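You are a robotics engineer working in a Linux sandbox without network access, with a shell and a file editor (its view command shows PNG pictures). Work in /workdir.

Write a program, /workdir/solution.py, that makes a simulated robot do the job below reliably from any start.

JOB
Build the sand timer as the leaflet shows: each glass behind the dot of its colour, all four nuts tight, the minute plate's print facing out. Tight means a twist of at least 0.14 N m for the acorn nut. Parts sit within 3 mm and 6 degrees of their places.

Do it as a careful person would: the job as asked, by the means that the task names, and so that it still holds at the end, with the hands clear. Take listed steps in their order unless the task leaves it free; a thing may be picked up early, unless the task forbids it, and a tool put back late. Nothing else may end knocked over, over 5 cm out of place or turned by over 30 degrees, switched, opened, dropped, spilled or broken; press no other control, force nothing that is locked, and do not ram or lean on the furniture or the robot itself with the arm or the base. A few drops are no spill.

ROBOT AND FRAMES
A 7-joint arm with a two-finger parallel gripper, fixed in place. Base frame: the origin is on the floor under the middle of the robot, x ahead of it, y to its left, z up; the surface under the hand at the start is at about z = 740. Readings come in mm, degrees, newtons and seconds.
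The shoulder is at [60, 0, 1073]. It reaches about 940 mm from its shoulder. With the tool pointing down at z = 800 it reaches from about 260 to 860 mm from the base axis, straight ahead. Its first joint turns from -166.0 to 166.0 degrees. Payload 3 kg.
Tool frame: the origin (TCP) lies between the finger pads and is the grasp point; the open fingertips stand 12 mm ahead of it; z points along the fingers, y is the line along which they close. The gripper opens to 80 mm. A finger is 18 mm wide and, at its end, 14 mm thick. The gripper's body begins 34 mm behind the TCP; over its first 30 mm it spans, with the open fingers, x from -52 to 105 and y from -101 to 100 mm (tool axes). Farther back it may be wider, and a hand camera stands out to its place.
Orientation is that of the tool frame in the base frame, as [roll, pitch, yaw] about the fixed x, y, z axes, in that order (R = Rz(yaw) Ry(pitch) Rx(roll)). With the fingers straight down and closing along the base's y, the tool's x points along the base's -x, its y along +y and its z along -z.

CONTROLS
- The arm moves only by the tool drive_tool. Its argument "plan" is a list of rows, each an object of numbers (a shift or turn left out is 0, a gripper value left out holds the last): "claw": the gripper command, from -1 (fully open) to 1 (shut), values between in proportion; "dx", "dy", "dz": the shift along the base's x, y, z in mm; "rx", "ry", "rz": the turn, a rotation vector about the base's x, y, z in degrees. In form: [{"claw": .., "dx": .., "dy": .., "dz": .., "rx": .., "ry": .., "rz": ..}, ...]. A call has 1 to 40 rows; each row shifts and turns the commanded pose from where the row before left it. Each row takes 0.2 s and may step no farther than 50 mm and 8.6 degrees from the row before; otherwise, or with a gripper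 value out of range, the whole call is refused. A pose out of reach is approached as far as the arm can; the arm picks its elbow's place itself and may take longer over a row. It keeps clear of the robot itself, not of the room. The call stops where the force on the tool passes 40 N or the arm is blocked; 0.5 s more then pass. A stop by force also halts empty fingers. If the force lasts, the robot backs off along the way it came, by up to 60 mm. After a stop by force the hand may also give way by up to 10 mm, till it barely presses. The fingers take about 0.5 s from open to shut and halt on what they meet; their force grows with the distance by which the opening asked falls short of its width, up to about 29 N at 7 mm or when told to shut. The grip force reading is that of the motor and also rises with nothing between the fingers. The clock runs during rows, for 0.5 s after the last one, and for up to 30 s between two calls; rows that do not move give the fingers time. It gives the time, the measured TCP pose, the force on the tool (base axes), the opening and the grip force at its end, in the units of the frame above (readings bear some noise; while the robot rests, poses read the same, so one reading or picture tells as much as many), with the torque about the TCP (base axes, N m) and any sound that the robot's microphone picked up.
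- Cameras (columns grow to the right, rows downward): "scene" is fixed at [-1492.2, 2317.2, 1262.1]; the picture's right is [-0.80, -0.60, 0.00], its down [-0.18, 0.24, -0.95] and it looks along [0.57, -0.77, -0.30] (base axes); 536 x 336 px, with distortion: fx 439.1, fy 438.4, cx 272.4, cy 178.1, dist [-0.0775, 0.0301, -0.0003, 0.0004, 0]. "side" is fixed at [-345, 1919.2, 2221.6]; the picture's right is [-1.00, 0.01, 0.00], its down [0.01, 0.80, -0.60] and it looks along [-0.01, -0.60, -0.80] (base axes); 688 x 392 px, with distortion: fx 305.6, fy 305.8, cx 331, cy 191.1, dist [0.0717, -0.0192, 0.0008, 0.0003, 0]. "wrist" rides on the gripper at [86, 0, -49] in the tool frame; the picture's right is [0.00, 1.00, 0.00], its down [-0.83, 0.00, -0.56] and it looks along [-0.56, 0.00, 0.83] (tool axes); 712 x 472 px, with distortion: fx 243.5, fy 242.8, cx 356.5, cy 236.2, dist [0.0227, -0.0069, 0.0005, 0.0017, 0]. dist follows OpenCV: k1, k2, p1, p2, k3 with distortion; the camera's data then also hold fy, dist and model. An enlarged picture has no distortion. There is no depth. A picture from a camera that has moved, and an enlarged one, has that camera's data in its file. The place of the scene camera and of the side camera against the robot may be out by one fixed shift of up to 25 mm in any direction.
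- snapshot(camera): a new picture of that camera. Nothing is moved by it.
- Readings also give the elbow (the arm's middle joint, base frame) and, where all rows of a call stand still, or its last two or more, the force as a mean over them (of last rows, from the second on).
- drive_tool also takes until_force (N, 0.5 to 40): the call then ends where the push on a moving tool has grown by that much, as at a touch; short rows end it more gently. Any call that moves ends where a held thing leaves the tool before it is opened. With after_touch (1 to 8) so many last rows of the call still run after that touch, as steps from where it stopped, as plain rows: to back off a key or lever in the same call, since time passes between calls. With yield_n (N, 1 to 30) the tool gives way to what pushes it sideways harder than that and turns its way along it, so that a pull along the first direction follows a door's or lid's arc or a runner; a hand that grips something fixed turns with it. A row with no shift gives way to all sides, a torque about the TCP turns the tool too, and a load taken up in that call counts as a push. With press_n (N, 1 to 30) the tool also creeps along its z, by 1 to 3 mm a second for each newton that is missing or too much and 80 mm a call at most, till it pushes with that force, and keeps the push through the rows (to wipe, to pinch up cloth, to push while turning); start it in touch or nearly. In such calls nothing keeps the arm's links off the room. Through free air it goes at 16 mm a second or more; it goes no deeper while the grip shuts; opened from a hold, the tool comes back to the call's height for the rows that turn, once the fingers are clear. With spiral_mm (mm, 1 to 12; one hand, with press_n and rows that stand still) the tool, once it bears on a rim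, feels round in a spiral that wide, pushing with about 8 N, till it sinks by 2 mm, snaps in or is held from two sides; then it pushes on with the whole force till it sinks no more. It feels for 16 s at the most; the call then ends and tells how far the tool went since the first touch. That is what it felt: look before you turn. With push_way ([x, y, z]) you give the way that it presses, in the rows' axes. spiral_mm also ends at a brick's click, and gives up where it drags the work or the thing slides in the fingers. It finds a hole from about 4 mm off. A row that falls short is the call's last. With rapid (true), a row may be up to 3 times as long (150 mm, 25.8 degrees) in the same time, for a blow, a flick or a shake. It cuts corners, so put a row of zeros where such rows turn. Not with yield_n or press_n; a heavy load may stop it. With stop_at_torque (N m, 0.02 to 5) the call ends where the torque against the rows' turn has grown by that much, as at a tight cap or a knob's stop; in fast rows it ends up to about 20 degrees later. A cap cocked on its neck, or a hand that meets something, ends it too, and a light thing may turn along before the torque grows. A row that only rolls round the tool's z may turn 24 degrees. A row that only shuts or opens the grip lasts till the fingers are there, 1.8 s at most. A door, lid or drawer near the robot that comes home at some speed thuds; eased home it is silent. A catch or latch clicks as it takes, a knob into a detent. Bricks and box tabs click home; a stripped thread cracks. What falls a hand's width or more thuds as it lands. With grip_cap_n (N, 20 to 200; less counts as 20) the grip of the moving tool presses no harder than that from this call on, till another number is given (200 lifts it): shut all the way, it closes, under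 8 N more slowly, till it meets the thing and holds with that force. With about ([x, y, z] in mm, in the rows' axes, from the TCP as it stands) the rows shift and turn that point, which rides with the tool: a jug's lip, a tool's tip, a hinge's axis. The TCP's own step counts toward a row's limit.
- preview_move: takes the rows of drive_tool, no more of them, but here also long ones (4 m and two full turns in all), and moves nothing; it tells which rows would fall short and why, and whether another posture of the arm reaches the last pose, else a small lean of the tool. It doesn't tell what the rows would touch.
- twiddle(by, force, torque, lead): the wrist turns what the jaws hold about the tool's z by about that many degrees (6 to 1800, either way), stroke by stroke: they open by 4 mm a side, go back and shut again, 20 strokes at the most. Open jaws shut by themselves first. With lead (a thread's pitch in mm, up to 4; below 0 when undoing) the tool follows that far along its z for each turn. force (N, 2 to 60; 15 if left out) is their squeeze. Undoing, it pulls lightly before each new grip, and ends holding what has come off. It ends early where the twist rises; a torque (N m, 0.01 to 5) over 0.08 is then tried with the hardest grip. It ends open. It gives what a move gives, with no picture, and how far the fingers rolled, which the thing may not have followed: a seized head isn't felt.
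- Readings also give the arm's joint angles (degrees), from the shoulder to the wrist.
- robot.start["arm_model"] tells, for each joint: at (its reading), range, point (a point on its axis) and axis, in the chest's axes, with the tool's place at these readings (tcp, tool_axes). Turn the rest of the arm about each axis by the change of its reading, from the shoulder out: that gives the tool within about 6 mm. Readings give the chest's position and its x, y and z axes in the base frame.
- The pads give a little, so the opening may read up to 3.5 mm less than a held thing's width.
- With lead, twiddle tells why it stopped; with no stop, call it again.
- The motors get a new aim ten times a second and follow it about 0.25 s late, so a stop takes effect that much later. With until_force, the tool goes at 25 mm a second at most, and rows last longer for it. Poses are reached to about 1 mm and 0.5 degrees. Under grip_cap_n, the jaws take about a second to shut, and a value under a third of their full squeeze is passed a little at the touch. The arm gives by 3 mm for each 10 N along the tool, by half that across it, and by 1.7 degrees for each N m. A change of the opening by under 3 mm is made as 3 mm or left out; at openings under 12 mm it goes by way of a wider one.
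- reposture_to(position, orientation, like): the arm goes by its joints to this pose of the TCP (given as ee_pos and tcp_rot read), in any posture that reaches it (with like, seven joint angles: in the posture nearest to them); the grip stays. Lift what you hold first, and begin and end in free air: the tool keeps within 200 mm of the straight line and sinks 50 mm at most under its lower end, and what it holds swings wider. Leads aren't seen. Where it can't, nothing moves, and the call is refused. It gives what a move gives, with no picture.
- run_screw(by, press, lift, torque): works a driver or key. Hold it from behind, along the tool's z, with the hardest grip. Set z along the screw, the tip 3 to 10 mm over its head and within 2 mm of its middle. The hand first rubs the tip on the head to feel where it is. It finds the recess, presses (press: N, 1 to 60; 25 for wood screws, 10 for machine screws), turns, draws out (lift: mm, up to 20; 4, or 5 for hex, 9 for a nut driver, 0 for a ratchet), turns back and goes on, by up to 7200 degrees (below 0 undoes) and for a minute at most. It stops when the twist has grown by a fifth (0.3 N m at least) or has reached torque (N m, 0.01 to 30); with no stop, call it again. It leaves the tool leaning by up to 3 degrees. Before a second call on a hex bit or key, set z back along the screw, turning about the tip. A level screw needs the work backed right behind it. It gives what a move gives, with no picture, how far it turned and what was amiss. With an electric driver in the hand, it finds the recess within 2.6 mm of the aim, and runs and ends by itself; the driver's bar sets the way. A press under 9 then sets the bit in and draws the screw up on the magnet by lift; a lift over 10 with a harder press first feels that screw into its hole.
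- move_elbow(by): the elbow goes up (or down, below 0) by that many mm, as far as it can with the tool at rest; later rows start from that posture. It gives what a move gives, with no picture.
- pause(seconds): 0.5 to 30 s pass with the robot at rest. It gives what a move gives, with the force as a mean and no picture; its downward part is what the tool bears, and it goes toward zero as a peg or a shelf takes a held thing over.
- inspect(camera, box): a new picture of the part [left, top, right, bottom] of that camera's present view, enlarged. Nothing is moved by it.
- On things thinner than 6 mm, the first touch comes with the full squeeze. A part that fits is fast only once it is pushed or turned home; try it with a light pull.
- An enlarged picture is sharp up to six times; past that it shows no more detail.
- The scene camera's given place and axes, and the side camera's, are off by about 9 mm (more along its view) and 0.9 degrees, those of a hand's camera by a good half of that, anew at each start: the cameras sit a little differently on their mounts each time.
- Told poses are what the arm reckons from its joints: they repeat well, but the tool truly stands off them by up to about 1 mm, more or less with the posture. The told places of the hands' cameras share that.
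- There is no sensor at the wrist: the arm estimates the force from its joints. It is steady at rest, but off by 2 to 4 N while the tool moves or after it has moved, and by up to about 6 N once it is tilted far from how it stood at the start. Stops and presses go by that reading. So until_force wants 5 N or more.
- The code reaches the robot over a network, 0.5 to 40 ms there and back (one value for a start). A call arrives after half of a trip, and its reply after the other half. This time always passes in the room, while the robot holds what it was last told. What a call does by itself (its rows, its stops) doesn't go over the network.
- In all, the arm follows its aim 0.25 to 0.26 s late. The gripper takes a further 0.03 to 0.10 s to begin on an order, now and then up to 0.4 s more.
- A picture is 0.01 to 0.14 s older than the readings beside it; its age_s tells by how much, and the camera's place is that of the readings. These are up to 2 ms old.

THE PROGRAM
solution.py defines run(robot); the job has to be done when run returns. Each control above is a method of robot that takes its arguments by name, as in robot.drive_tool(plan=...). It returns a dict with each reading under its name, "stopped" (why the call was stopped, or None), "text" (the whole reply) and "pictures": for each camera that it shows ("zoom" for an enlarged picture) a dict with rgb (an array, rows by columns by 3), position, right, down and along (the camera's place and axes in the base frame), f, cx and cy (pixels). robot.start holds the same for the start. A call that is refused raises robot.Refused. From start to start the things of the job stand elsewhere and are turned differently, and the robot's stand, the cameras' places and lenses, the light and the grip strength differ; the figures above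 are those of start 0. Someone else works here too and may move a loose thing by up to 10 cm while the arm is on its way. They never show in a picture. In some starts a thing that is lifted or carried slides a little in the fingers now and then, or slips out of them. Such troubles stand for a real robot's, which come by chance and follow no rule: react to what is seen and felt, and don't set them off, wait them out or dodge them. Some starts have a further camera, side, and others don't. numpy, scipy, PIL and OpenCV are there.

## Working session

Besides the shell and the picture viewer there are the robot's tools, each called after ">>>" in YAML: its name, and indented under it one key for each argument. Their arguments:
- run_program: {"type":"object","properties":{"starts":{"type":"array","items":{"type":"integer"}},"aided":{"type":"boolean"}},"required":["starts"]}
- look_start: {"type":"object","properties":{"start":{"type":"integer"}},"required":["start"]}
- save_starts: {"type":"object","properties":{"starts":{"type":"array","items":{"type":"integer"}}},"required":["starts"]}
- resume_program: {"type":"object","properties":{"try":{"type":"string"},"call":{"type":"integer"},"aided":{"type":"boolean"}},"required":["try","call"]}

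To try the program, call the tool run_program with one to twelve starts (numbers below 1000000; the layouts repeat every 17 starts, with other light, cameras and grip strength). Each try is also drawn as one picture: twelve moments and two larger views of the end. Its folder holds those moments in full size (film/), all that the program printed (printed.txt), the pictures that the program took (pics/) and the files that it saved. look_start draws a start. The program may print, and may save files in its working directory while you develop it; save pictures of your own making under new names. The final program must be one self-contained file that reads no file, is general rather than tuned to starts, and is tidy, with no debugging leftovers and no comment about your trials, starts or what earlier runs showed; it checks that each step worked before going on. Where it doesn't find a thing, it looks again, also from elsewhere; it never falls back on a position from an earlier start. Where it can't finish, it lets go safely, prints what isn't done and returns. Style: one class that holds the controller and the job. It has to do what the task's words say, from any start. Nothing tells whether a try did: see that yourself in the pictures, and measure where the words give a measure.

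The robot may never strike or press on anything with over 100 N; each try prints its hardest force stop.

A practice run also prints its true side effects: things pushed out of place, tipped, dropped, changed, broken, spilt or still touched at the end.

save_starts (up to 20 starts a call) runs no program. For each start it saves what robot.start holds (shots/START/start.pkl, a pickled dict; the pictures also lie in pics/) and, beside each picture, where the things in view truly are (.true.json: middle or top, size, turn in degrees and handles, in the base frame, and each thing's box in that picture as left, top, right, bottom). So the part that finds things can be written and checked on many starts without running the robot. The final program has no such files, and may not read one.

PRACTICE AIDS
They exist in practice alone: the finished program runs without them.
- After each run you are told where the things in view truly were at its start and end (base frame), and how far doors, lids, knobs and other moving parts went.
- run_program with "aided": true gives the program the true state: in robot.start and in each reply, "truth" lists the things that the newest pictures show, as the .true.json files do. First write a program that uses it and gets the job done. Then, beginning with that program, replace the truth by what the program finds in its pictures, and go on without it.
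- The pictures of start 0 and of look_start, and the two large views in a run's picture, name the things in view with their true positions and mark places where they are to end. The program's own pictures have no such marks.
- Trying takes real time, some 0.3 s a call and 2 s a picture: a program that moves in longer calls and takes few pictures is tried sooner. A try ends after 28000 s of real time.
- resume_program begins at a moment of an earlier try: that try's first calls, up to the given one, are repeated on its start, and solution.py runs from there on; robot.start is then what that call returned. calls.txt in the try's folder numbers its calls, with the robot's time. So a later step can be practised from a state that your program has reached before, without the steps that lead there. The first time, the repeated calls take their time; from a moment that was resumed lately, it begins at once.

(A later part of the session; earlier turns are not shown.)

```bash
cd /workdir; ls; wc -l src/*; cat mk.sh; cat ed.py
```

```text
__pycache__
brief.py
ck.py
dev.py
devwrap.py
ed.py
exp10.py
exp11.py
exp12.py
exp13.py
exp14.py
exp15.py
exp16.py
exp17.py
exp18.py
exp19.py
exp20.py
exp8.py
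exp9.py
exp_common.py
lib0.py
m2.py
m3.py
m4.py
m5.py
m6.py
m7.py
m8.py
meas.py
mk.sh
mont.py
p1.py
p2.py
p3.py
p4.py
p5.py
pics
rs.py
runs
shots
solution.py
src
src_v1
src_v2
src_v3
src_v4
src_v5
src_v6
src_v7
start0
summ.py
sv.py
sv2.py
t1.py
t10.py
t11.py
t12.py
t13.py
t14.py
t15.py
t16.py
t17.py
t18.py
t19.py
t2.py
t20.py
t21.py
t22.py
t23.py
t24.py
t25.py
t26.py
t27.py
t28.py
t29.py
t3.py
t30.py
t31.py
t32.py
t33.py
t34.py
t35.py
t36.py
t37.py
t38.py
t39.py
t4.py
t40.py
t41.py
t42.py
t43.py
t44.py
t45.py
t46.py
t47.py
t48.py
t49.py
t5.py
t6.py
t7.py
t8.py
t9.py
v
    13 src/a_head.py
    68 src/b_geom.py
   168 src/c_shapes.py
   169 src/d_vision.py
    30 src/e_hand.py
   519 src/f_scene.py
    68 src/g_arm.py
   314 src/h_plan.py
   768 src/i_job.py
  2117 total
#!/bin/bash
# usage: mk.sh "dict(...)" [experiment file]   |  mk.sh final
cd /workdir
if [ "$1" = final ]; then cat src/*.py > solution.py; else { cat src/*.py; echo; echo "OPT = ${1:-dict()}"; cat devwrap.py; [ -n "$2" ] && cat $2; } > solution.py; fi
python -m py_compile solution.py && wc -l solution.py
F='/workdir/src/f_scene.py'; H='/workdir/src/h_plan.py'; I='/workdir/src/i_job.py'; C='/workdir/src/c_shapes.py'; D='/workdir/src/d_vision.py'; G='/workdir/src/g_arm.py'; W='/workdir/devwrap.py'
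def sub(f,a,b):
    s=open(f).read(); assert s.count(a)==1,(f,a,s.count(a)); open(f,'w').write(s.replace(a,b))
def between(f,a,b,new):
    s=open(f).read(); i=s.index(a); j=s.index(b,i+1) if b else len(s); open(f,'w').write(s[:i]+new+s[j:])
```

```bash
cd /workdir; cat src/i_job*
```

```text
# ---------------------------------------------------------------- the job

TABLE = 740.0
NUT_TORQUE, NUT_PITCH, NUT_START = 0.2, 1.0, 5.3
# The leaflet's steps: the kind of part, its colour, its foot's place on the base, and how far it slides in.
STEPS = ([("seat", "wood", (x, 0, 14), 8) for x in POCKETS]
         + [("glass", None, (x, 0, 19.5), 14.5) for x in POCKETS]
         + [("cap", "steel", (x, 0, 102.5), 12) for x in POCKETS]
         + [("spindle", "wood", (x, y, DECK), ROD_TIP - DECK) for x, y in RODS]
         + [("top", "walnut", (0, 0, TOP_SEAT), ROD_TIP - TOP_SEAT)]
         + [("nut", "yellow", (x, y, TOP_SEAT + 11.7), 1.5) for x, y in RODS]
         + [("plate", "ivory", (0, SLOT_Y, DECK - SLOT_DEPTH), SLOT_DEPTH + 1)])
# The path of the plate's leading corner: how far beside the slot, and how high over the deck.
WEAVE = (4, 1.5), (4, -1), (-4, -2), (4, -3), (-3, -4), (2, -5), (-2, -6), (1.5, -6.8), (-1.5, -7.5), (0, -8)
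TRIAL_OFFSETS = (0, 0), (0, 0), (1.2, 0), (-1.2, 0), (0, 1.2), (0, -1.2), (1, 1), (-1, -1), (1, -1), (-1, 1)
TILES = [(x, y, x + 360, y + 240) for x in (0, 352) for y in (0, 232)]


def camera_pose(picture):
    pose = shift(*picture["position"])
    pose[:3, :3] = Rotation.from_matrix(np.c_[picture["right"], picture["down"], picture["along"]]).as_matrix()
    return pose


def rows_between(start, goal, step):
    change = difference(start, goal)
    count = int(np.ceil(max(np.linalg.norm(change[:3]) / step, np.linalg.norm(change[3:]) / 8, 1e-6)))
    return [dict(zip(("dx", "dy", "dz", "rx", "ry", "rz"), (change / count).tolist()))] * count


class TimerBuilder:
    """Controls the arm and its camera, keeps track of the table, and works through the leaflet.

    A step that goes wrong raises RuntimeError; the hand then backs out and the job goes on from what is known.
    """

    def __init__(self, robot):
        self.robot, self.arm = robot, read_arm(robot.start)
        self.read(robot.start)
        self.aim, self.exit_height = self.tool, None
        picture = robot.start["pictures"]["wrist"]
        self.focal, self.centre = picture["f"], np.array([picture["cx"], picture["cy"]])
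        self.size, self.tint = np.array(picture["rgb"].shape[1::-1]), table_tint(picture["rgb"])
        self.mount, self.correction = inverse(self.tool) @ camera_pose(picture), np.eye(4)
        self.table, self.bearing = TABLE, None
        self.base = self.leaflet = self.held = self.walls = self.area = self.fixtures = self.last_plate = None
        self.surveyed, self.loose, self.pegs = False, [], []
        self.steps = [SimpleNamespace(kind=kind, colour=colour, pose=shift(*place), entry=entry,
                                      placed=False, tight=False, done=False) for kind, colour, place, entry in STEPS]

    # -------- moving

    def read(self, reading):
        self.reading, self.gap = reading, reading["finger_gap"]
        self.tool = shift(*reading["ee_pos"])
        self.tool[:3, :3] = Rotation.from_euler("xyz", reading["tcp_rot"], degrees=True).as_matrix()

    def command(self, control, goal, **arguments):
        """Runs a control that is to end at a goal, and tells whether it got there."""
        self.read(control(**arguments))
        self.aim = self.tool if self.reading["stopped"] or goal is None else goal
        if self.held and self.held.kind == "plate":
            self.last_plate = self.tool @ self.held.hold
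        if self.held and self.gap < 1:
            kind, self.held, self.surveyed = self.held.kind, None, False
            raise RuntimeError(f"the {kind} has slipped out of the fingers")
        return not self.reading["stopped"]

    def drive(self, rows, goal, **options):
        for first in range(0, len(rows), 40):
            if not self.command(self.robot.drive_tool, goal, plan=rows[first:first + 40], **options):
                return False
        return True

    def move(self, *goals, step=45, gap=None):
        """Goes through free air to each goal in turn, in straight lines."""
        rows = [] if gap is None else [{"claw": 1 - gap / 40}]
        for start, goal in zip((self.aim,) + goals, goals):
            rows += rows_between(start, goal, step) + [{"dx": 0}]
        if not self.drive(rows, goals[-1]):
            raise RuntimeError(f"a move was stopped: {self.reading['stopped']}")

    def feel(self, goal, step=1.5, force=6):
        """Goes toward a goal till the tool touches something, and tells whether it did."""
        return not self.drive(rows_between(self.aim, goal, step), goal, until_force=force)

    def grip(self, gap):
        self.drive([{"claw": 1 - gap / 40}], self.aim)

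    def fly(self, goal, splits=2):
        """Swings the arm from one high pose to another."""
        joints = postures(self.arm, [goal])[0][0]
        turns = Rotation.from_matrix(goal[:3, :3]).as_euler("xyz", degrees=True)
        try:
            if not self.command(self.robot.reposture_to, goal, position=goal[:3, 3].tolist(),
                                orientation=turns.tolist(), like=joints.tolist()):
                raise RuntimeError(f"a swing was stopped: {self.reading['stopped']}")
        except self.robot.Refused:
            if not splits:
                raise
            halfway = forward(self.arm, (joints[None] + self.reading["joint angles"]) / 2)[0][0]
            self.fly(gate_of(self.arm, self.table, halfway), splits - 1)
            self.fly(goal, splits - 1)

    def enter(self, way, gap=None):
        """Goes by a way's gate to the pose straight over its end."""
        self.leave()
        self.fly(way.gate)
        self.exit_height = way.lifted[2, 3]
        self.move(way.lifted, gap=gap)

    def carry(self, way, goal):
        """Brings the held part to a pose over a way's end: low and straight, or by the gates where that is blocked."""
        path = None
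        if self.exit_height is not None:
            path = low_path(self.arm, self.scene(), np.array(self.reading["joint angles"]), self.aim, goal,
                            self.gap, load_of(self.held.kind, self.held.hold))
        if path:
            self.move(path[0])
            self.exit_height = max(self.exit_height, way.lifted[2, 3])
            if not self.drive([row for pair in zip(path, path[1:]) for row in rows_between(*pair, 40)], goal):
                raise RuntimeError(f"a move was stopped: {self.reading['stopped']}")
            self.exit_height = way.lifted[2, 3]
        else:
            self.enter(way)
            self.move(goal)

    def leave(self):
        """Backs straight up out of the work, and on to its gate."""
        if self.exit_height is not None:
            lifted = shift(z=max(0, self.exit_height - self.aim[2, 3])) @ self.aim
            self.move(lifted, gate_of(self.arm, self.table, lifted))
            self.exit_height = None

    # -------- looking

    def view(self, boxes):
        pictures = [self.robot.inspect(camera="wrist", box=[int(v) for v in box])["pictures"]["zoom"] for box in boxes]
        rgb, focal, centre = stitch(pictures)
        view = SimpleNamespace(rgb=np.nan_to_num(rgb).round().astype(np.uint8), hidden=np.isnan(rgb[..., 0]), focal=focal,
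                               centre=centre, pose=camera_pose(pictures[0]) @ self.correction, table=self.tint)
        hide_hand(view, self.tool, self.gap, 6 if self.base is None else 1)
        return view

    def look(self, points, margin):
        """An enlarged view of some points and what lies within a margin of them."""
        camera = SimpleNamespace(pose=self.tool @ self.mount @ self.correction, focal=self.focal, centre=self.centre)
        pixels = np.clip(project(camera, points[:, None] + margin * np.r_[np.eye(3), -np.eye(3)])[0].reshape(-1, 2), 0, self.size)
        half = np.clip((np.ptp(pixels, axis=0) / self.size).max(), 1 / 6, 1) * self.size / 2
        middle = np.clip((pixels.min(0) + pixels.max(0)) / 2, half, self.size - half)
        return self.view([(*middle - half, *middle + half)])

    def hide_held(self, view):
        if self.held:
            hide(view, [apply(self.tool @ self.held.hold, solid) for solid in SOLIDS[self.held.kind]])
        return view

    def tour(self, stations, look):
        """What look gives at each of some high tool poses that is in reach."""
        self.leave()
        views = []
        for station, reached in zip(stations, postures(self.arm, stations)[1]):
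            if reached:
                self.fly(station)
                self.move(station)
                views.append(look())
        return views

    def panorama(self, near, far):
        """Views of the table from stations at some angles to its middle, near the robot and far from it."""
        stations = ([turn(z=self.bearing + a) @ shift(420, 0, self.table + 310) @ pointing(180) for a in near]
                    + [turn(z=self.bearing + a) @ shift(660, 0, self.table + 260) @ pointing(0, 30) for a in far])
        return self.tour(stations, lambda: self.view(TILES))

    def face_table(self):
        """Finds the heading in which the table lies."""
        views = [self.view([(0, 0, *self.size)])]
        for _ in range(2):
            places = cell_points(np.argwhere(seen_through(views, self.table))[:, ::-1])
            places = places[np.linalg.norm(places, axis=1) < 560]
            self.bearing = heading(unit(places).mean(0) if len(places) else self.tool[:2, 3])
            views += self.panorama([0], [])

    def calibrate_on_base(self, views):
        """Finds the base, and by it how the camera truly sits on the hand; the views are set right to suit."""
        base, colours = find_base(views, self.table)
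        if base is None:
            raise RuntimeError("the base was not found")
        stations = [shift(*base[:2, 3], self.table + z) @ pointing(heading(base[:3, 3]) + yaw, tilt) @ shift(x=back)
                    for yaw, tilt, z, back in ((0, 25, 260, 0), (75, 10, 200, 20), (180, 0, 250, 70), (250, 15, 210, 10))]
        close = self.tour(stations, lambda: self.look(apply(base, BASE_CLOUD[BASE_CLOUD[:, 2] == DECK]), 8))
        correction, base, misfit = calibrate(close + crop(views, base[:3, 3] + [0, 0, 50], 135, 6), base)
        if misfit > 2:
            raise RuntimeError("the views of the base do not agree")
        self.correction, self.base, self.table = correction, base, base[2, 3]
        for view in views:
            view.pose = view.pose @ correction
        for step, colour in zip([step for step in self.steps if step.kind == "glass"], colours):
            step.colour = colour

    def survey(self):
        """Looks over the whole table for the parts still wanted, and again from elsewhere if some are missing."""
        self.grip(0)
        if self.bearing is None:
            self.face_table()
        play = np.random.uniform(-6, 6) if self.area is not None else 0
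        views = self.panorama(np.array([-30, 0, 30]) + play, np.array([27, 0, -24]) + play)
        if self.base is None:
            self.calibrate_on_base(views)
        else:
            self.find_base_again(views)
        if not self.take_stock(views):
            self.take_stock(views + self.panorama([-15, 15], [40, 13, -12]))
        self.surveyed = True

    def take_stock(self, views):
        """Maps the table from some views, and tells whether all parts were found."""
        bare = seen_through(views, self.table + 3)
        outline = find_table(bare)
        self.walls, self.area = find_walls(outline), morph(cells_within(outline), cv2.MORPH_ERODE, 15)
        leaflet = find_leaflet(views, self.table, self.area & ~bare)
        self.leaflet = self.leaflet if leaflet is None else leaflet
        if self.leaflet is not None:
            self.area &= ~cells_within(apply(self.leaflet, corners((-215, 215), (-3, 300), (0,))))
        area = self.area & ~cells_within(apply(self.base, BASE_CLOUD))
        wanted = [(step.kind, step.colour) for step in self.steps if not step.placed]
        self.loose = find_parts(views, self.table, area, [want for want in wanted if want[0] != "plate"])
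        plate = find_plate(views, self.table, self.area, self.last_plate) if not self.steps[-1].placed else None
        if plate:
            self.loose.append(plate)
            self.last_plate = plate.pose
        self.pegs += [apply(part.pose, PEG_CLOUD) for part in self.loose
                      if part.kind == "spindle" and is_upright(part) and part.pose[2, 3] > self.table + 4]
        self.fixtures = find_fixtures(area & ~bare, self.loose, self.table)
        return len(self.loose) == len(wanted) and self.leaflet is not None

    def fit_base(self, views, guess, reach):
        """The base's pose within reach of a guess, and its match."""
        edges, guess = timer_edges([step for step in self.steps if step.placed]), shift(z=self.table - guess[2, 3]) @ guess
        guesses = [search(views, edges, guess @ turn(z=a), grid_shifts(reach, 1.5), 1.5) for a in (0, -2, 2, -4, 4)]
        pose = max(guesses, key=lambda entry: entry[1])[0]
        pose = refine(views, edges, pose, np.eye(6)[[0, 1, 2, 5]], (2, 1.5, 1, 0.6, 0.4, 0.4))
        return pose, match(views, edges, pose, 0.5)

    def find_base_again(self, views):
        for guess in (self.base, None):
            guess = find_base(views, self.table)[0] if guess is None else guess
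            if guess is not None:
                pose, score = self.fit_base(crop(views, guess[:3, 3], 135), guess, 12)
                if score > 0.55:
                    self.base = pose
                    return
        raise RuntimeError("the base was not found again")

    def sight_base(self, reach):
        """Sets the base's pose right from where the hand is."""
        shapes = [BASE_CLOUD[BASE_CLOUD[:, 2] == DECK]] + [apply(step.pose, CLOUDS["top"]) for step in self.steps
                                                           if step.placed and step.kind == "top"]
        view = self.hide_held(self.look(apply(self.base, np.vstack(shapes)), reach))
        pose, score = self.fit_base([view], self.base, reach)
        if score < 0.5:
            self.surveyed = False
            raise RuntimeError("the base is not where it was")
        self.base = pose

    def sight_rod(self, step):
        """Sets the base's place right by the end of the rod that a nut is to go on."""
        rod = self.base @ shift(*step.pose[:2, 3])
        views = [self.hide_held(self.look(apply(rod, [[0, 0, ROD_TIP]]), 12))]
        pose = refine(views, tip_edges, search(views, tip_edges, rod, grid_shifts(1.2, 0.2), 0.2)[0], LEVEL[:2], (0.3, 0.2))
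        if match(views, tip_edges, pose, 0.2) > 0.6:
            self.base = pose @ inverse(rod) @ self.base

    def sight(self, part, reach):
        """Sets a loose part's pose right from where the hand is, and tells whether it is turned as was thought."""
        found = relocate(self.look(apply(part.pose, CLOUDS[part.kind]), reach + 8), part, reach, self.table)
        if found.score < 0.5:
            self.surveyed = False
< truncated lines 281-449 >
...loose part up, looking at it twice on the way down."""
        part = way.part
        grasp = inverse(part.pose) @ way.pose
        if part.kind == "top":
            # Once held, the top hides the base.
            self.visit_top(self.carrying_way(self.base))
        self.enter(way, way.gap)
        if not self.sight(part, 12):
            return
        aside = sidestep(part.kind, part.pose, inverse(grasp))
        if aside.any():
            self.move(shift(*aside) @ self.aim, shift(*aside) @ part.pose @ grasp)
        else:
            self.move(shift(z=22) @ part.pose @ grasp)
            if not self.sight(part, 4):
                return
            self.move(shift(z=14) @ part.pose @ grasp, step=10)
        grip = part.pose @ grasp
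        if self.feel(grip, 3, 7) and np.linalg.norm(difference(self.tool, grip)[:3]) > 2.7:
            self.surveyed = False
            raise RuntimeError(f"the hand met something at the {part.kind}")
        if by_edges(part.kind, inverse(grasp)):
            self.feel(shift(z=-4) @ grip, 1)
        self.grip(0)
        width = width_of(part.kind, inverse(grasp))
        if not 0.5 * width < self.gap < (width + 1.5 if is_upright(part) else way.gap - 8):
            self.grip(way.gap)
            self.move(shift(*aside) @ self.aim)
            self.surveyed = False
            raise RuntimeError(f"the fingers missed the {part.kind}")
        way.pose = self.aim
        part.hold, part.way, self.held = hold_of(part, self.tool), way, part
        self.loose = [other for other in self.loose if other is not part]
        self.move(shift(z=45 if part.kind == "spindle" else 20) @ self.aim, step=12)

    def release(self):
        part, self.held = self.held, None
        self.grip(max(WIDTHS[part.kind] + 10, self.gap + 8))
        aside = shift(*sidestep(part.kind, self.tool @ part.hold, part.hold)) @ self.aim
        self.move(aside, shift(z=30) @ aside, step=15)

    def drag(self, way):
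        """Reaches in over the fallen plate, presses the shut fingertips on it and draws it out."""
        self.enter(way, 0)
        self.move(shift(z=8) @ way.pose, step=20)
        self.surveyed = False
        if not self.feel(shift(z=8) @ way.press, 4, 8) and self.feel(shift(z=-8) @ way.press, 2):
            self.move(shift(z=-1.5) @ self.aim)
        self.move(shift(*(way.pose - self.aim)[:2, 3]) @ self.aim, step=6)

    def set_down(self):
        """Leaves the held part where it is easy to take anew, upright if the hold allows, or else where it was taken from."""
        part, scene = self.held, self.scene()
        self.sight_held()
        if part.kind == "plate":
            rests = [self.plate_rests(part, self.tool @ part.hold, scene)] if by_edges(part.kind, part.hold) else []
        else:
            rests = standing_rests(self.arm, scene, part.kind) + lying_rests(self.arm, scene, part.kind)
        ways = (route_to(self.arm, scene, part.kind, part.hold, poses) for poses in rests)
        way = next(filter(None, ways), part.way)
        self.carry(way, shift(z=25) @ way.pose)
        if not self.feel(shift(z=5) @ way.pose, 4):
            self.feel(shift(z=-4) @ way.pose)
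        if self.tool[2, 3] > way.pose[2, 3] + 9 and way is not part.way:
            self.fixtures = np.vstack([self.fixtures, apply(self.tool @ part.hold, CLOUDS[part.kind])])
            raise RuntimeError(f"the {part.kind} met something over its spot")
        part.pose = come_to_rest(part.kind, self.tool @ part.hold)
        self.release()
        self.loose.append(part)
        self.surveyed &= way is not part.way

    def install(self, way):
        """Brings the held part into its place, and lets go only once it has gone in."""
        part = self.held
        goal = inverse(self.base) @ way.pose @ part.hold
        step = min(self.steps_for(part), key=lambda step: np.linalg.norm(step.pose[:3, 3] - goal[:3, 3]))
        self.carry(way, way.lifted)
        if part.kind != "top":
            self.sight_base(12)
        self.sight_held()
        for x, y in TRIAL_OFFSETS:
            self.move(shift(z=step.entry + 10) @ self.placing(goal))
            if part.kind == "nut":
                self.sight_rod(step)
            elif part.kind != "top":
                self.sight_base(3)
            self.sight_held()
            target = self.placing(goal @ shift(x, y))
            if (self.lower_plate if part.kind == "plate" else self.lower)(step, target):
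                break
            self.move(shift(z=target[2, 3] + step.entry + 10 - self.aim[2, 3]) @ self.aim, step=10)
        else:
            self.surveyed = False
            raise RuntimeError(f"the {part.kind} does not go in")
        step.placed, step.way = True, way
        if part.kind == "nut":
            self.held = None
            self.screw(step)
        else:
            self.release()
        if part.kind != "plate":
            self.confirm(step)

    def placing(self, goal):
        """The tool's pose that puts the held part at a pose on the base, provided that the hand has room there."""
        target = self.base @ goal @ inverse(self.held.hold)
        if not np.isfinite(comfort(self.arm, self.scene(), [target], self.gap)[0]) or not self.goals(self.held, self.held.hold):
            raise RuntimeError(f"the {self.held.kind} can no longer go in this way")
        return target

    def hover(self, target, height, lead):
        """Brings a point of the held part truly over where it is to be with the tool at a target, and returns the aim."""
        self.move(shift(z=height + 1) @ target, step=4)
        lag = (apply(self.aim @ self.held.hold, lead) - apply(self.tool @ self.held.hold, lead))[:2]
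        self.move(shift(*lag, height) @ target)
        return shift(*lag) @ target

    def lower(self, step, target):
        """Lowers the held part by touch, and tells whether it has come to rest as deep as it should."""
        target = self.hover(target, step.entry + 3, [0, 0, 0])
        if step.kind == "spindle" and not self.feel(shift(z=step.entry - 8) @ target):
            self.feel(shift(z=8) @ target, 5, 8)
        self.sink(target)
        for radius in (2, 2.7):
            if step.kind != "spindle" and self.tool[2, 3] > target[2, 3] + 2.5:
                # Stirred under a light push, a part that has caught on a rim slips off it.
                middle = shift(z=self.tool[2, 3] - target[2, 3] - 1.5) @ target
                self.move(*(shift(*apply(turn(z=a), [radius, 0, 0])) @ middle for a in range(0, 361, 45)), middle, step=1.1)
                self.sink(target)
        # A spindle that binds far down its rod slides the rest of the way once it is let go.
        return -2.5 < self.tool[2, 3] - target[2, 3] < (60 if step.kind == "spindle" else 2.5)

    def sink(self, target):
        """Feels down to a target, and again after each touch for as long as that gains depth."""
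        height = np.inf
        while target[2, 3] + 2.5 < self.tool[2, 3] < height - 1.5:
            height = self.tool[2, 3]
            self.feel(shift(z=-5) @ target)

    def lower_plate(self, step, target):
        """Weaves the plate's leading corner across the slot as it sinks, and tells whether it has gone in."""
        part, end = self.held, held_end(self.held.hold)
        corner = [-65 * end, 0, 0]
        target = self.hover(target, step.entry + 3, corner)
        rise = self.table + DECK - apply(target @ part.hold, corner)[2]
        self.move(*(shift(*side * self.base[:2, 1], rise + z) @ target for side, z in WEAVE), step=0.7)
        # The slot holds the plate back when the hand turns.
        straight, before = self.aim, self.sight_edge()
        self.move(nudge(straight, [0, 0, 0, 0, 0, -3 * end]))
        caught = self.sight_edge() < before - 1.3
        self.move(straight)
        if not caught:
            # The deck has swung it up in the fingers.
            pads, pitch = shift(z=PAD), np.degrees(WEAVE[-1][1] / 124)
            part.hold = pads @ turn(*-end * pitch * part.hold[:3, 1]) @ inverse(pads) @ part.hold
        return caught

    def screw(self, step):
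        """Turns the nut between the fingers down till the twist has twice risen to what is asked."""
        stops = 0
        for by in (360, 1800, 1080, 720, 720):
            self.command(self.robot.twiddle, None, by=by, force=15, torque=NUT_TORQUE, lead=NUT_PITCH)
            reason = self.reading["stopped"] or ""
            stops = stops + 1 if "torque asked" in reason or "too hard" in reason else 0
            offset = self.sight_fitted(step) if self.gap > WIDTHS["nut"] else None
            if stops == 2 or offset is None:
                break
            self.base = shift(*offset[:2]) @ self.base
            self.move(self.nut_grip(step, offset[2]), step=3)
        step.tight = stops == 2
        self.grip(opening("nut"))
        self.move(shift(z=35) @ self.aim, step=15)

    def nut_grip(self, step, rise):
        """The tool's pose, turned as it is, round a nut that stands so high over its place."""
        return shift(*apply(self.base @ step.pose, [0, 0, max(rise, 0)])) @ pinch(TIPS["nut"], heading(self.aim[:3, 0]), 0)

    def confirm(self, step):
        """Counts a step as done if its part is seen in place and tight, and as yet to begin if the part is not there."""
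        self.sight_base(12)
        offset = self.sight_fitted(step)
        step.placed = offset is not None and np.linalg.norm(offset[:2 if step.kind == "nut" else 3]) < 3
        if not step.placed:
            self.surveyed = False
            raise RuntimeError(f"the {step.kind} is not seen in its place")
        step.rise = offset[2]
        step.done = step.kind != "nut" or step.tight and step.rise < 1.5

    def finish(self, step):
        """Goes back to a part that is on the base, to check it and bring it fully home."""
        if step.kind == "plate":
            self.push_plate(step)
            return
        self.enter(step.way, opening(step.kind))
        self.confirm(step)
        if not step.done:
            grip = self.nut_grip(step, step.rise)
            self.move(shift(z=20) @ grip)
            self.feel(grip, 3, 7)
            self.screw(step)
            self.confirm(step)

    def push_plate(self, step):
        """Unless the plate is seen home and upright, slides it along the slot with a finger and draws it upright."""
        seen = self.sight_plate()
        if seen.score < 0.5:
            step.placed = self.surveyed = False
            raise RuntimeError("the plate is not seen in its slot")
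        step.done = seen.end == 0 and abs(seen.sway) < 1.5
        if step.done:
            return
        ways = {end: self.push_way(end, seen.out) for end in ([seen.end] if seen.end else [-1, 1])}
        end = max(ways, key=lambda end: ways[end].merit if ways[end] else -np.inf)
        way = ways[end]
        if not way:
            raise RuntimeError("there is no room to push the plate home")
        self.enter(way, 80)
        self.move(shift(z=30) @ way.pose)
        if self.feel(way.pose, 3, 7):
            raise RuntimeError("the hand met something beside the plate")
        self.feel(shift(*-end * (seen.out + 11) * self.base[:2, 0]) @ way.pose, 2, 6)
        if not seen.end:
            self.move(shift(*-seen.sway * self.base[:2, 1]) @ self.aim, step=1)
        self.move(shift(*end * 12 * self.base[:2, 0]) @ self.aim, step=4)

    def visit_top(self, way):
        """Brings the open hand over the top's place on the timer, and sights the base from there."""
        if not way:
            raise RuntimeError("there is no room over the timer")
        self.enter(way, opening("top"))
        self.sight_base(12)

    def shift_timer(self, goal):
        """Takes the timer by its top's waist and moves it, barely lifted, to another pose on the table."""
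        way = self.carrying_way(goal)
        grasp = inverse(self.base) @ way.pose
        self.visit_top(way)
        self.move(shift(z=16) @ self.base @ grasp)
        self.feel(self.base @ grasp, 3, 7)
        self.grip(0)
        try:
            if abs(self.gap - WIDTHS["top"]) > 3:
                raise RuntimeError("the fingers missed the timer's top")
            self.move(shift(z=5) @ self.aim, shift(z=5) @ goal @ grasp, goal @ grasp, step=6)
        finally:
            self.base = shift(*(self.tool @ inverse(grasp))[:2, 3] - self.base[:2, 3]) @ self.base
            self.grip(opening("top"))
        self.move(shift(z=45) @ self.aim)
        self.sight_base(12)

    # -------- the job

    def advance(self):
        """Does the one thing that brings the job on from its present state."""
        if not self.held:
            self.leave()
        unfinished = [step for step in self.steps if step.placed and not step.done]
        if self.held:
            goals = self.goals(self.held, self.held.hold) if self.surveyed else []
            way = route_to(self.arm, self.scene(), self.held.kind, self.held.hold, goals)
            if way:
                self.install(way)
            else:
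                self.set_down()
        elif not self.surveyed:
            self.survey()
        elif unfinished:
            self.finish(unfinished[0])
        elif not self.wanted():
            self.surveyed = False
            raise RuntimeError(f"no {self.due()[0].kind} was found")
        else:
            self.start_step()

    def start_step(self):
        """Takes a part that is due, or else makes room for that."""
        kind = self.due()[0].kind
        if way := self.plan_next() or self.plan_clearing():
            self.take(way)
        elif way := self.plan_dragging():
            self.drag(way)
        elif kind in ("nut", "plate") and (goal := self.plan_shifting()) is not None:
            self.shift_timer(goal)
        else:
            self.surveyed = False
            raise RuntimeError(f"there is no way to fit a {kind}")

    def withdraw(self):
        """Sets down whatever is still held, and takes the hand clear."""
        self.leave()
        if self.held:
            self.set_down()
            self.leave()

    def attempt(self, action):
        """Does something, and tells whether it went without trouble."""
        try:
            action()
        except (RuntimeError, self.robot.Refused) as trouble:
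            print(f"Trouble: {trouble}")
            return False
        return True

    def run(self):
        moves = troubles = 0
        while self.due() and moves < 24 and troubles < 7:
            done = sum(step.done for step in self.steps)
            troubles += not self.attempt(self.advance)
            moves += 1
            if sum(step.done for step in self.steps) > done:
                moves = troubles = 0
        for _ in range(3):
            if self.attempt(self.withdraw):
                break
        left = [step.kind for step in self.steps if not step.done]
        print(f"Not done: {', '.join(left)}." if left else "The sand timer is built.")


def run(robot):
    TimerBuilder(robot).run()
```

```bash
cd /workdir; sed -n 278,452p src/i_job.py
```

```text
        found = relocate(self.look(apply(part.pose, CLOUDS[part.kind]), reach + 8), part, reach, self.table)
        if found.score < 0.5:
            self.surveyed = False
            raise RuntimeError(f"the {part.kind} is not where it was")
        turned = np.linalg.norm(difference(part.pose, found.pose)[3:])
        part.pose = found.pose
        return turned < 15

    def sight_held(self):
        """Sets right how the held part sits in the fingers."""
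        part = self.held
        view = self.look(apply(self.tool @ part.hold, CLOUDS[part.kind]), 10)
        part.hold = inverse(self.tool) @ locate_held(view, part.kind, self.tool, part.hold)

    def sight_edge(self):
        """How far the held plate's free end is seen to be turned aside in the fingers."""
        pose = self.tool @ self.held.hold @ shift(-20 * held_end(self.held.hold), 0, HEIGHTS["plate"])
        return bright_strip(self.look(pose[None, :3, 3], 12), pose)

    def sight_fitted(self, step):
        """How far a part is seen to sit from its place on the base, from where the hand is; None if it isn't there."""
        place = self.base @ step.pose
        shifts = grid_shifts(4, 1, np.eye(3)) + [0, 0, 3] if step.kind == "nut" else np.zeros((1, 3))
        return locate_fitted(self.look(apply(place, CLOUDS[step.kind]), 10), step.kind, place, shifts)

    def sight_plate(self):
        """Looks at the timer's front, to see how the plate sits in its slot."""
        scene = self.scene()
        stations = ([self.base @ shift(0, SLOT_Y - ahead, 175) @ pointing(yaw) for yaw in range(-150, -29, 30)] for ahead in (60, 25, -10))
        way = next(filter(None, (route(self.arm, scene, poses, 80, FINGER[0]) for poses in stations)), None)
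        if not way:
            raise RuntimeError("the timer's front can't be looked at")
        self.enter(way, 80)
        self.sight_base(12)
        return locate_in_slot(self.look(apply(self.base, corners((-125, 125), (SLOT_Y,), (DECK, 60))), 5), self.base)

    # -------- planning

    def scene(self, without=(), timer=True):
        """What the hand has to keep clear of; a plan made with the hand empty keeps some room to spare."""
        clouds = [self.fixtures, *self.pegs] + [apply(part.pose, CLOUDS[part.kind]) for part in self.loose
                                                if all(part is not other for other in without)]
        if self.leaflet is not None:
            clouds.append(apply(self.leaflet, LEAFLET_CLOUD))
        if timer:
            clouds.append(apply(self.base, BASE_CLOUD))
            clouds += [apply(self.base @ step.pose, CLOUDS[step.kind]) for step in self.steps[:-1] if step.placed]
        points = np.vstack(clouds)
        return SimpleNamespace(points=points, tree=KDTree(points), walls=self.walls, table=self.table, area=self.area,
                               spare=0.0 if self.held else 1.5)

    def due(self):
        """The steps that the leaflet allows next."""
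        left = [step for step in self.steps if not step.done]
        return [step for step in left if step.kind == left[0].kind]

    def steps_for(self, part):
        return [step for step in self.due() if (step.kind, step.colour) == (part.kind, part.colour)]

    def goals(self, part, hold):
        """The poses on the base to which a part may be brought next, given how it is held."""
        steps = self.steps_for(part)
        if part.kind == "plate":
            end = held_end(hold)
            poses = [plate_in_slot(end, out) for out in (36, 44, 50) if steps and hold[2, 2] < -0.5 and self.push_way(end, out)]
            return [self.base @ pose @ turn(y=-0.7 * end) for pose in poses]
        if hold[2, 2] > -0.85:
            return []
        if part.kind == "nut":
            squared = (np.abs(apply(hold, [[0, 0, 0], [0, 0, 28]]) - [[0, 0, 14], [0, 0, -14]]) < [2, 2, 3.5]).all()
            return [self.base @ shift(z=NUT_START) @ step.pose @ turn(z=a) for step in steps for a in YAWS if squared]
        return [self.base @ step.pose @ turn(z=a) for step in steps for a in ((0, 180) if part.kind == "top" else YAWS)]

    def push_way(self, end, out):
        """The way to where a finger can push the plate home from so far out."""
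        scene = self.scene(self.wanted())
        homes, starts = (self.base @ push_poses(end, end * x) for x in (SLOT_END - 3, SLOT_END + out + 8))
        merits = comfort(self.arm, scene, homes, 80)
        return route(self.arm, scene, starts[merits > merits.max() - 4], 80, FINGER[0])

    def plate_rests(self, plate, pose, scene):
        """Poses on the timer's top for the plate, which lies in some pose, from which it can go on to its slot."""
        grips = [grip for grip, in grasps(SimpleNamespace(kind="plate", pose=np.eye(4)))[:6]
                 if route_to(self.arm, scene, "plate", inverse(grip), self.goals(plate, inverse(grip)))]
        return rests_on_top(self.arm, scene, self.base, np.sign(pose[2, 1]), grips) if grips else []

    def plan_fitting(self, part, without=()):
        return transfer(self.arm, self.scene([part, *without]), part, grasps(part), opening(part.kind),
                        lambda hold: self.goals(part, hold))

    def plan_moving(self, part, without=()):
        """A way to take a part so that it can be left upright on a free spot, or at least where it is easier to take anew."""
        scene, gap = self.scene([part, *without]), opening(part.kind)
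        if part.kind == "plate":
            pinches = edge_pinches(part)
            rests = self.plate_rests(part, part.pose, scene) if pinches else []
            return transfer(self.arm, scene, part, pinches, HEIGHTS["plate"] + 16, lambda hold: rests)
        options = [(grasps(part), gap, poses) for poses in standing_rests(self.arm, scene, part.kind)]
        if not is_upright(part):
            for groups, gap in (grasps(part), gap), (snatches(part), 80 if HEIGHTS[part.kind] > 50 else 50):
                options += [(groups, gap, poses) for poses in lying_rests(self.arm, scene, part.kind)]
        plans = (transfer(self.arm, scene, part, groups, gap, lambda hold: poses) for groups, gap, poses in options)
        return next(filter(None, plans), None)

    def wanted(self):
        return sorted(filter(self.steps_for, self.loose), key=lambda part: np.linalg.norm(part.pose[:2, 3]))

    def plan_next(self, without=()):
        """A way to take a part that is due: for its place on the base, or else for a spot from where it can go there."""
        plans = [self.plan_fitting(part, without) for part in self.wanted() if is_upright(part) or part.kind == "plate"]
        if any(plans):
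            return max(filter(None, plans), key=lambda plan: plan.merit)
        for part in self.wanted():
            trials = [SimpleNamespace(**{**vars(part), "pose": shift(*spot)})
                      for spot in free_spots(self.arm, self.scene([part, *without]), 45)[:1]]
            if part.kind == "plate" or trials and self.plan_fitting(trials[0], [part, *without]):
                plan = self.plan_moving(part, without)
                if plan:
                    return plan
        return None

    def plan_clearing(self):
        """A way to take a loose part that blocks the next step."""
        places = [self.base[:3, 3]] + [part.pose[:3, 3] for part in self.wanted()]
        others = [part for part in self.loose if part.kind != "plate" and not self.steps_for(part)]
        others.sort(key=lambda part: np.linalg.norm(places - part.pose[:3, 3], axis=1).min())
        if others and self.plan_next(others):
            needed = list(others)
            for part in reversed(others):
                fewer = [other for other in needed if other is not part]
                needed = fewer if self.plan_next(fewer) else needed
            return next(filter(None, map(self.plan_moving, needed)), None)
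        return None

    def plan_dragging(self):
        """A way to drag the plate clear, if it has fallen and more is amiss than a place to lay it on the timer."""
        for plate in self.wanted():
            if plate.kind == "plate" and not is_level(plate.pose):
                scene = self.scene([plate])
                pinching = route(self.arm, scene, edge_pinches(plate), HEIGHTS["plate"] + 16, FINGER[0])
                if not pinching or self.plate_rests(plate, plate.pose, scene):
                    return dragging(self.arm, scene, plate)
        return None

    def plan_shifting(self):
        """The least shift of the timer over the table that makes good room for the next step."""
        start, scene, best = self.base, self.scene(timer=False), (-np.inf, None)
        body = [corners((-105, 105), (-70, 46), (0, 160))]
        least = min(10, room(scene, start[None], body)[0] - 1)
        for distance in (30, 48, 70, 100, 140):
            if best[0] > -16 - 0.1 * distance:
                break
            for a in range(0, 360, 30):
                goal = shift(*apply(turn(z=a), [distance, 0, 0])) @ start
                if room(scene, np.array(between(start, goal, 12)), body).min() > least:
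                    self.base = goal
                    plan = self.carrying_way(start) and (self.plan_next() or self.plan_dragging())
                    self.base = start
                    if plan and plan.merit - 0.1 * distance > best[0]:
                        best = plan.merit - 0.1 * distance, goal
        return best[1]

    def carrying_way(self, other):
        """The way to a grip on the top's waist that the arm can keep while the timer shifts to another pose."""
        grips = np.array([pose for group in grasps(SimpleNamespace(kind="top", pose=shift(z=TOP_SEAT)))[:3] for pose in group])
        grips = grips[postures(self.arm, other @ grips)[1]]
        return route(self.arm, self.scene(), self.base @ grips, opening("top"), FINGER[0])

    # -------- handling

    def take(self, way):
        """Picks a loose part up, looking at it twice on the way down."""
        part = way.part
        grasp = inverse(part.pose) @ way.pose
        if part.kind == "top":
```

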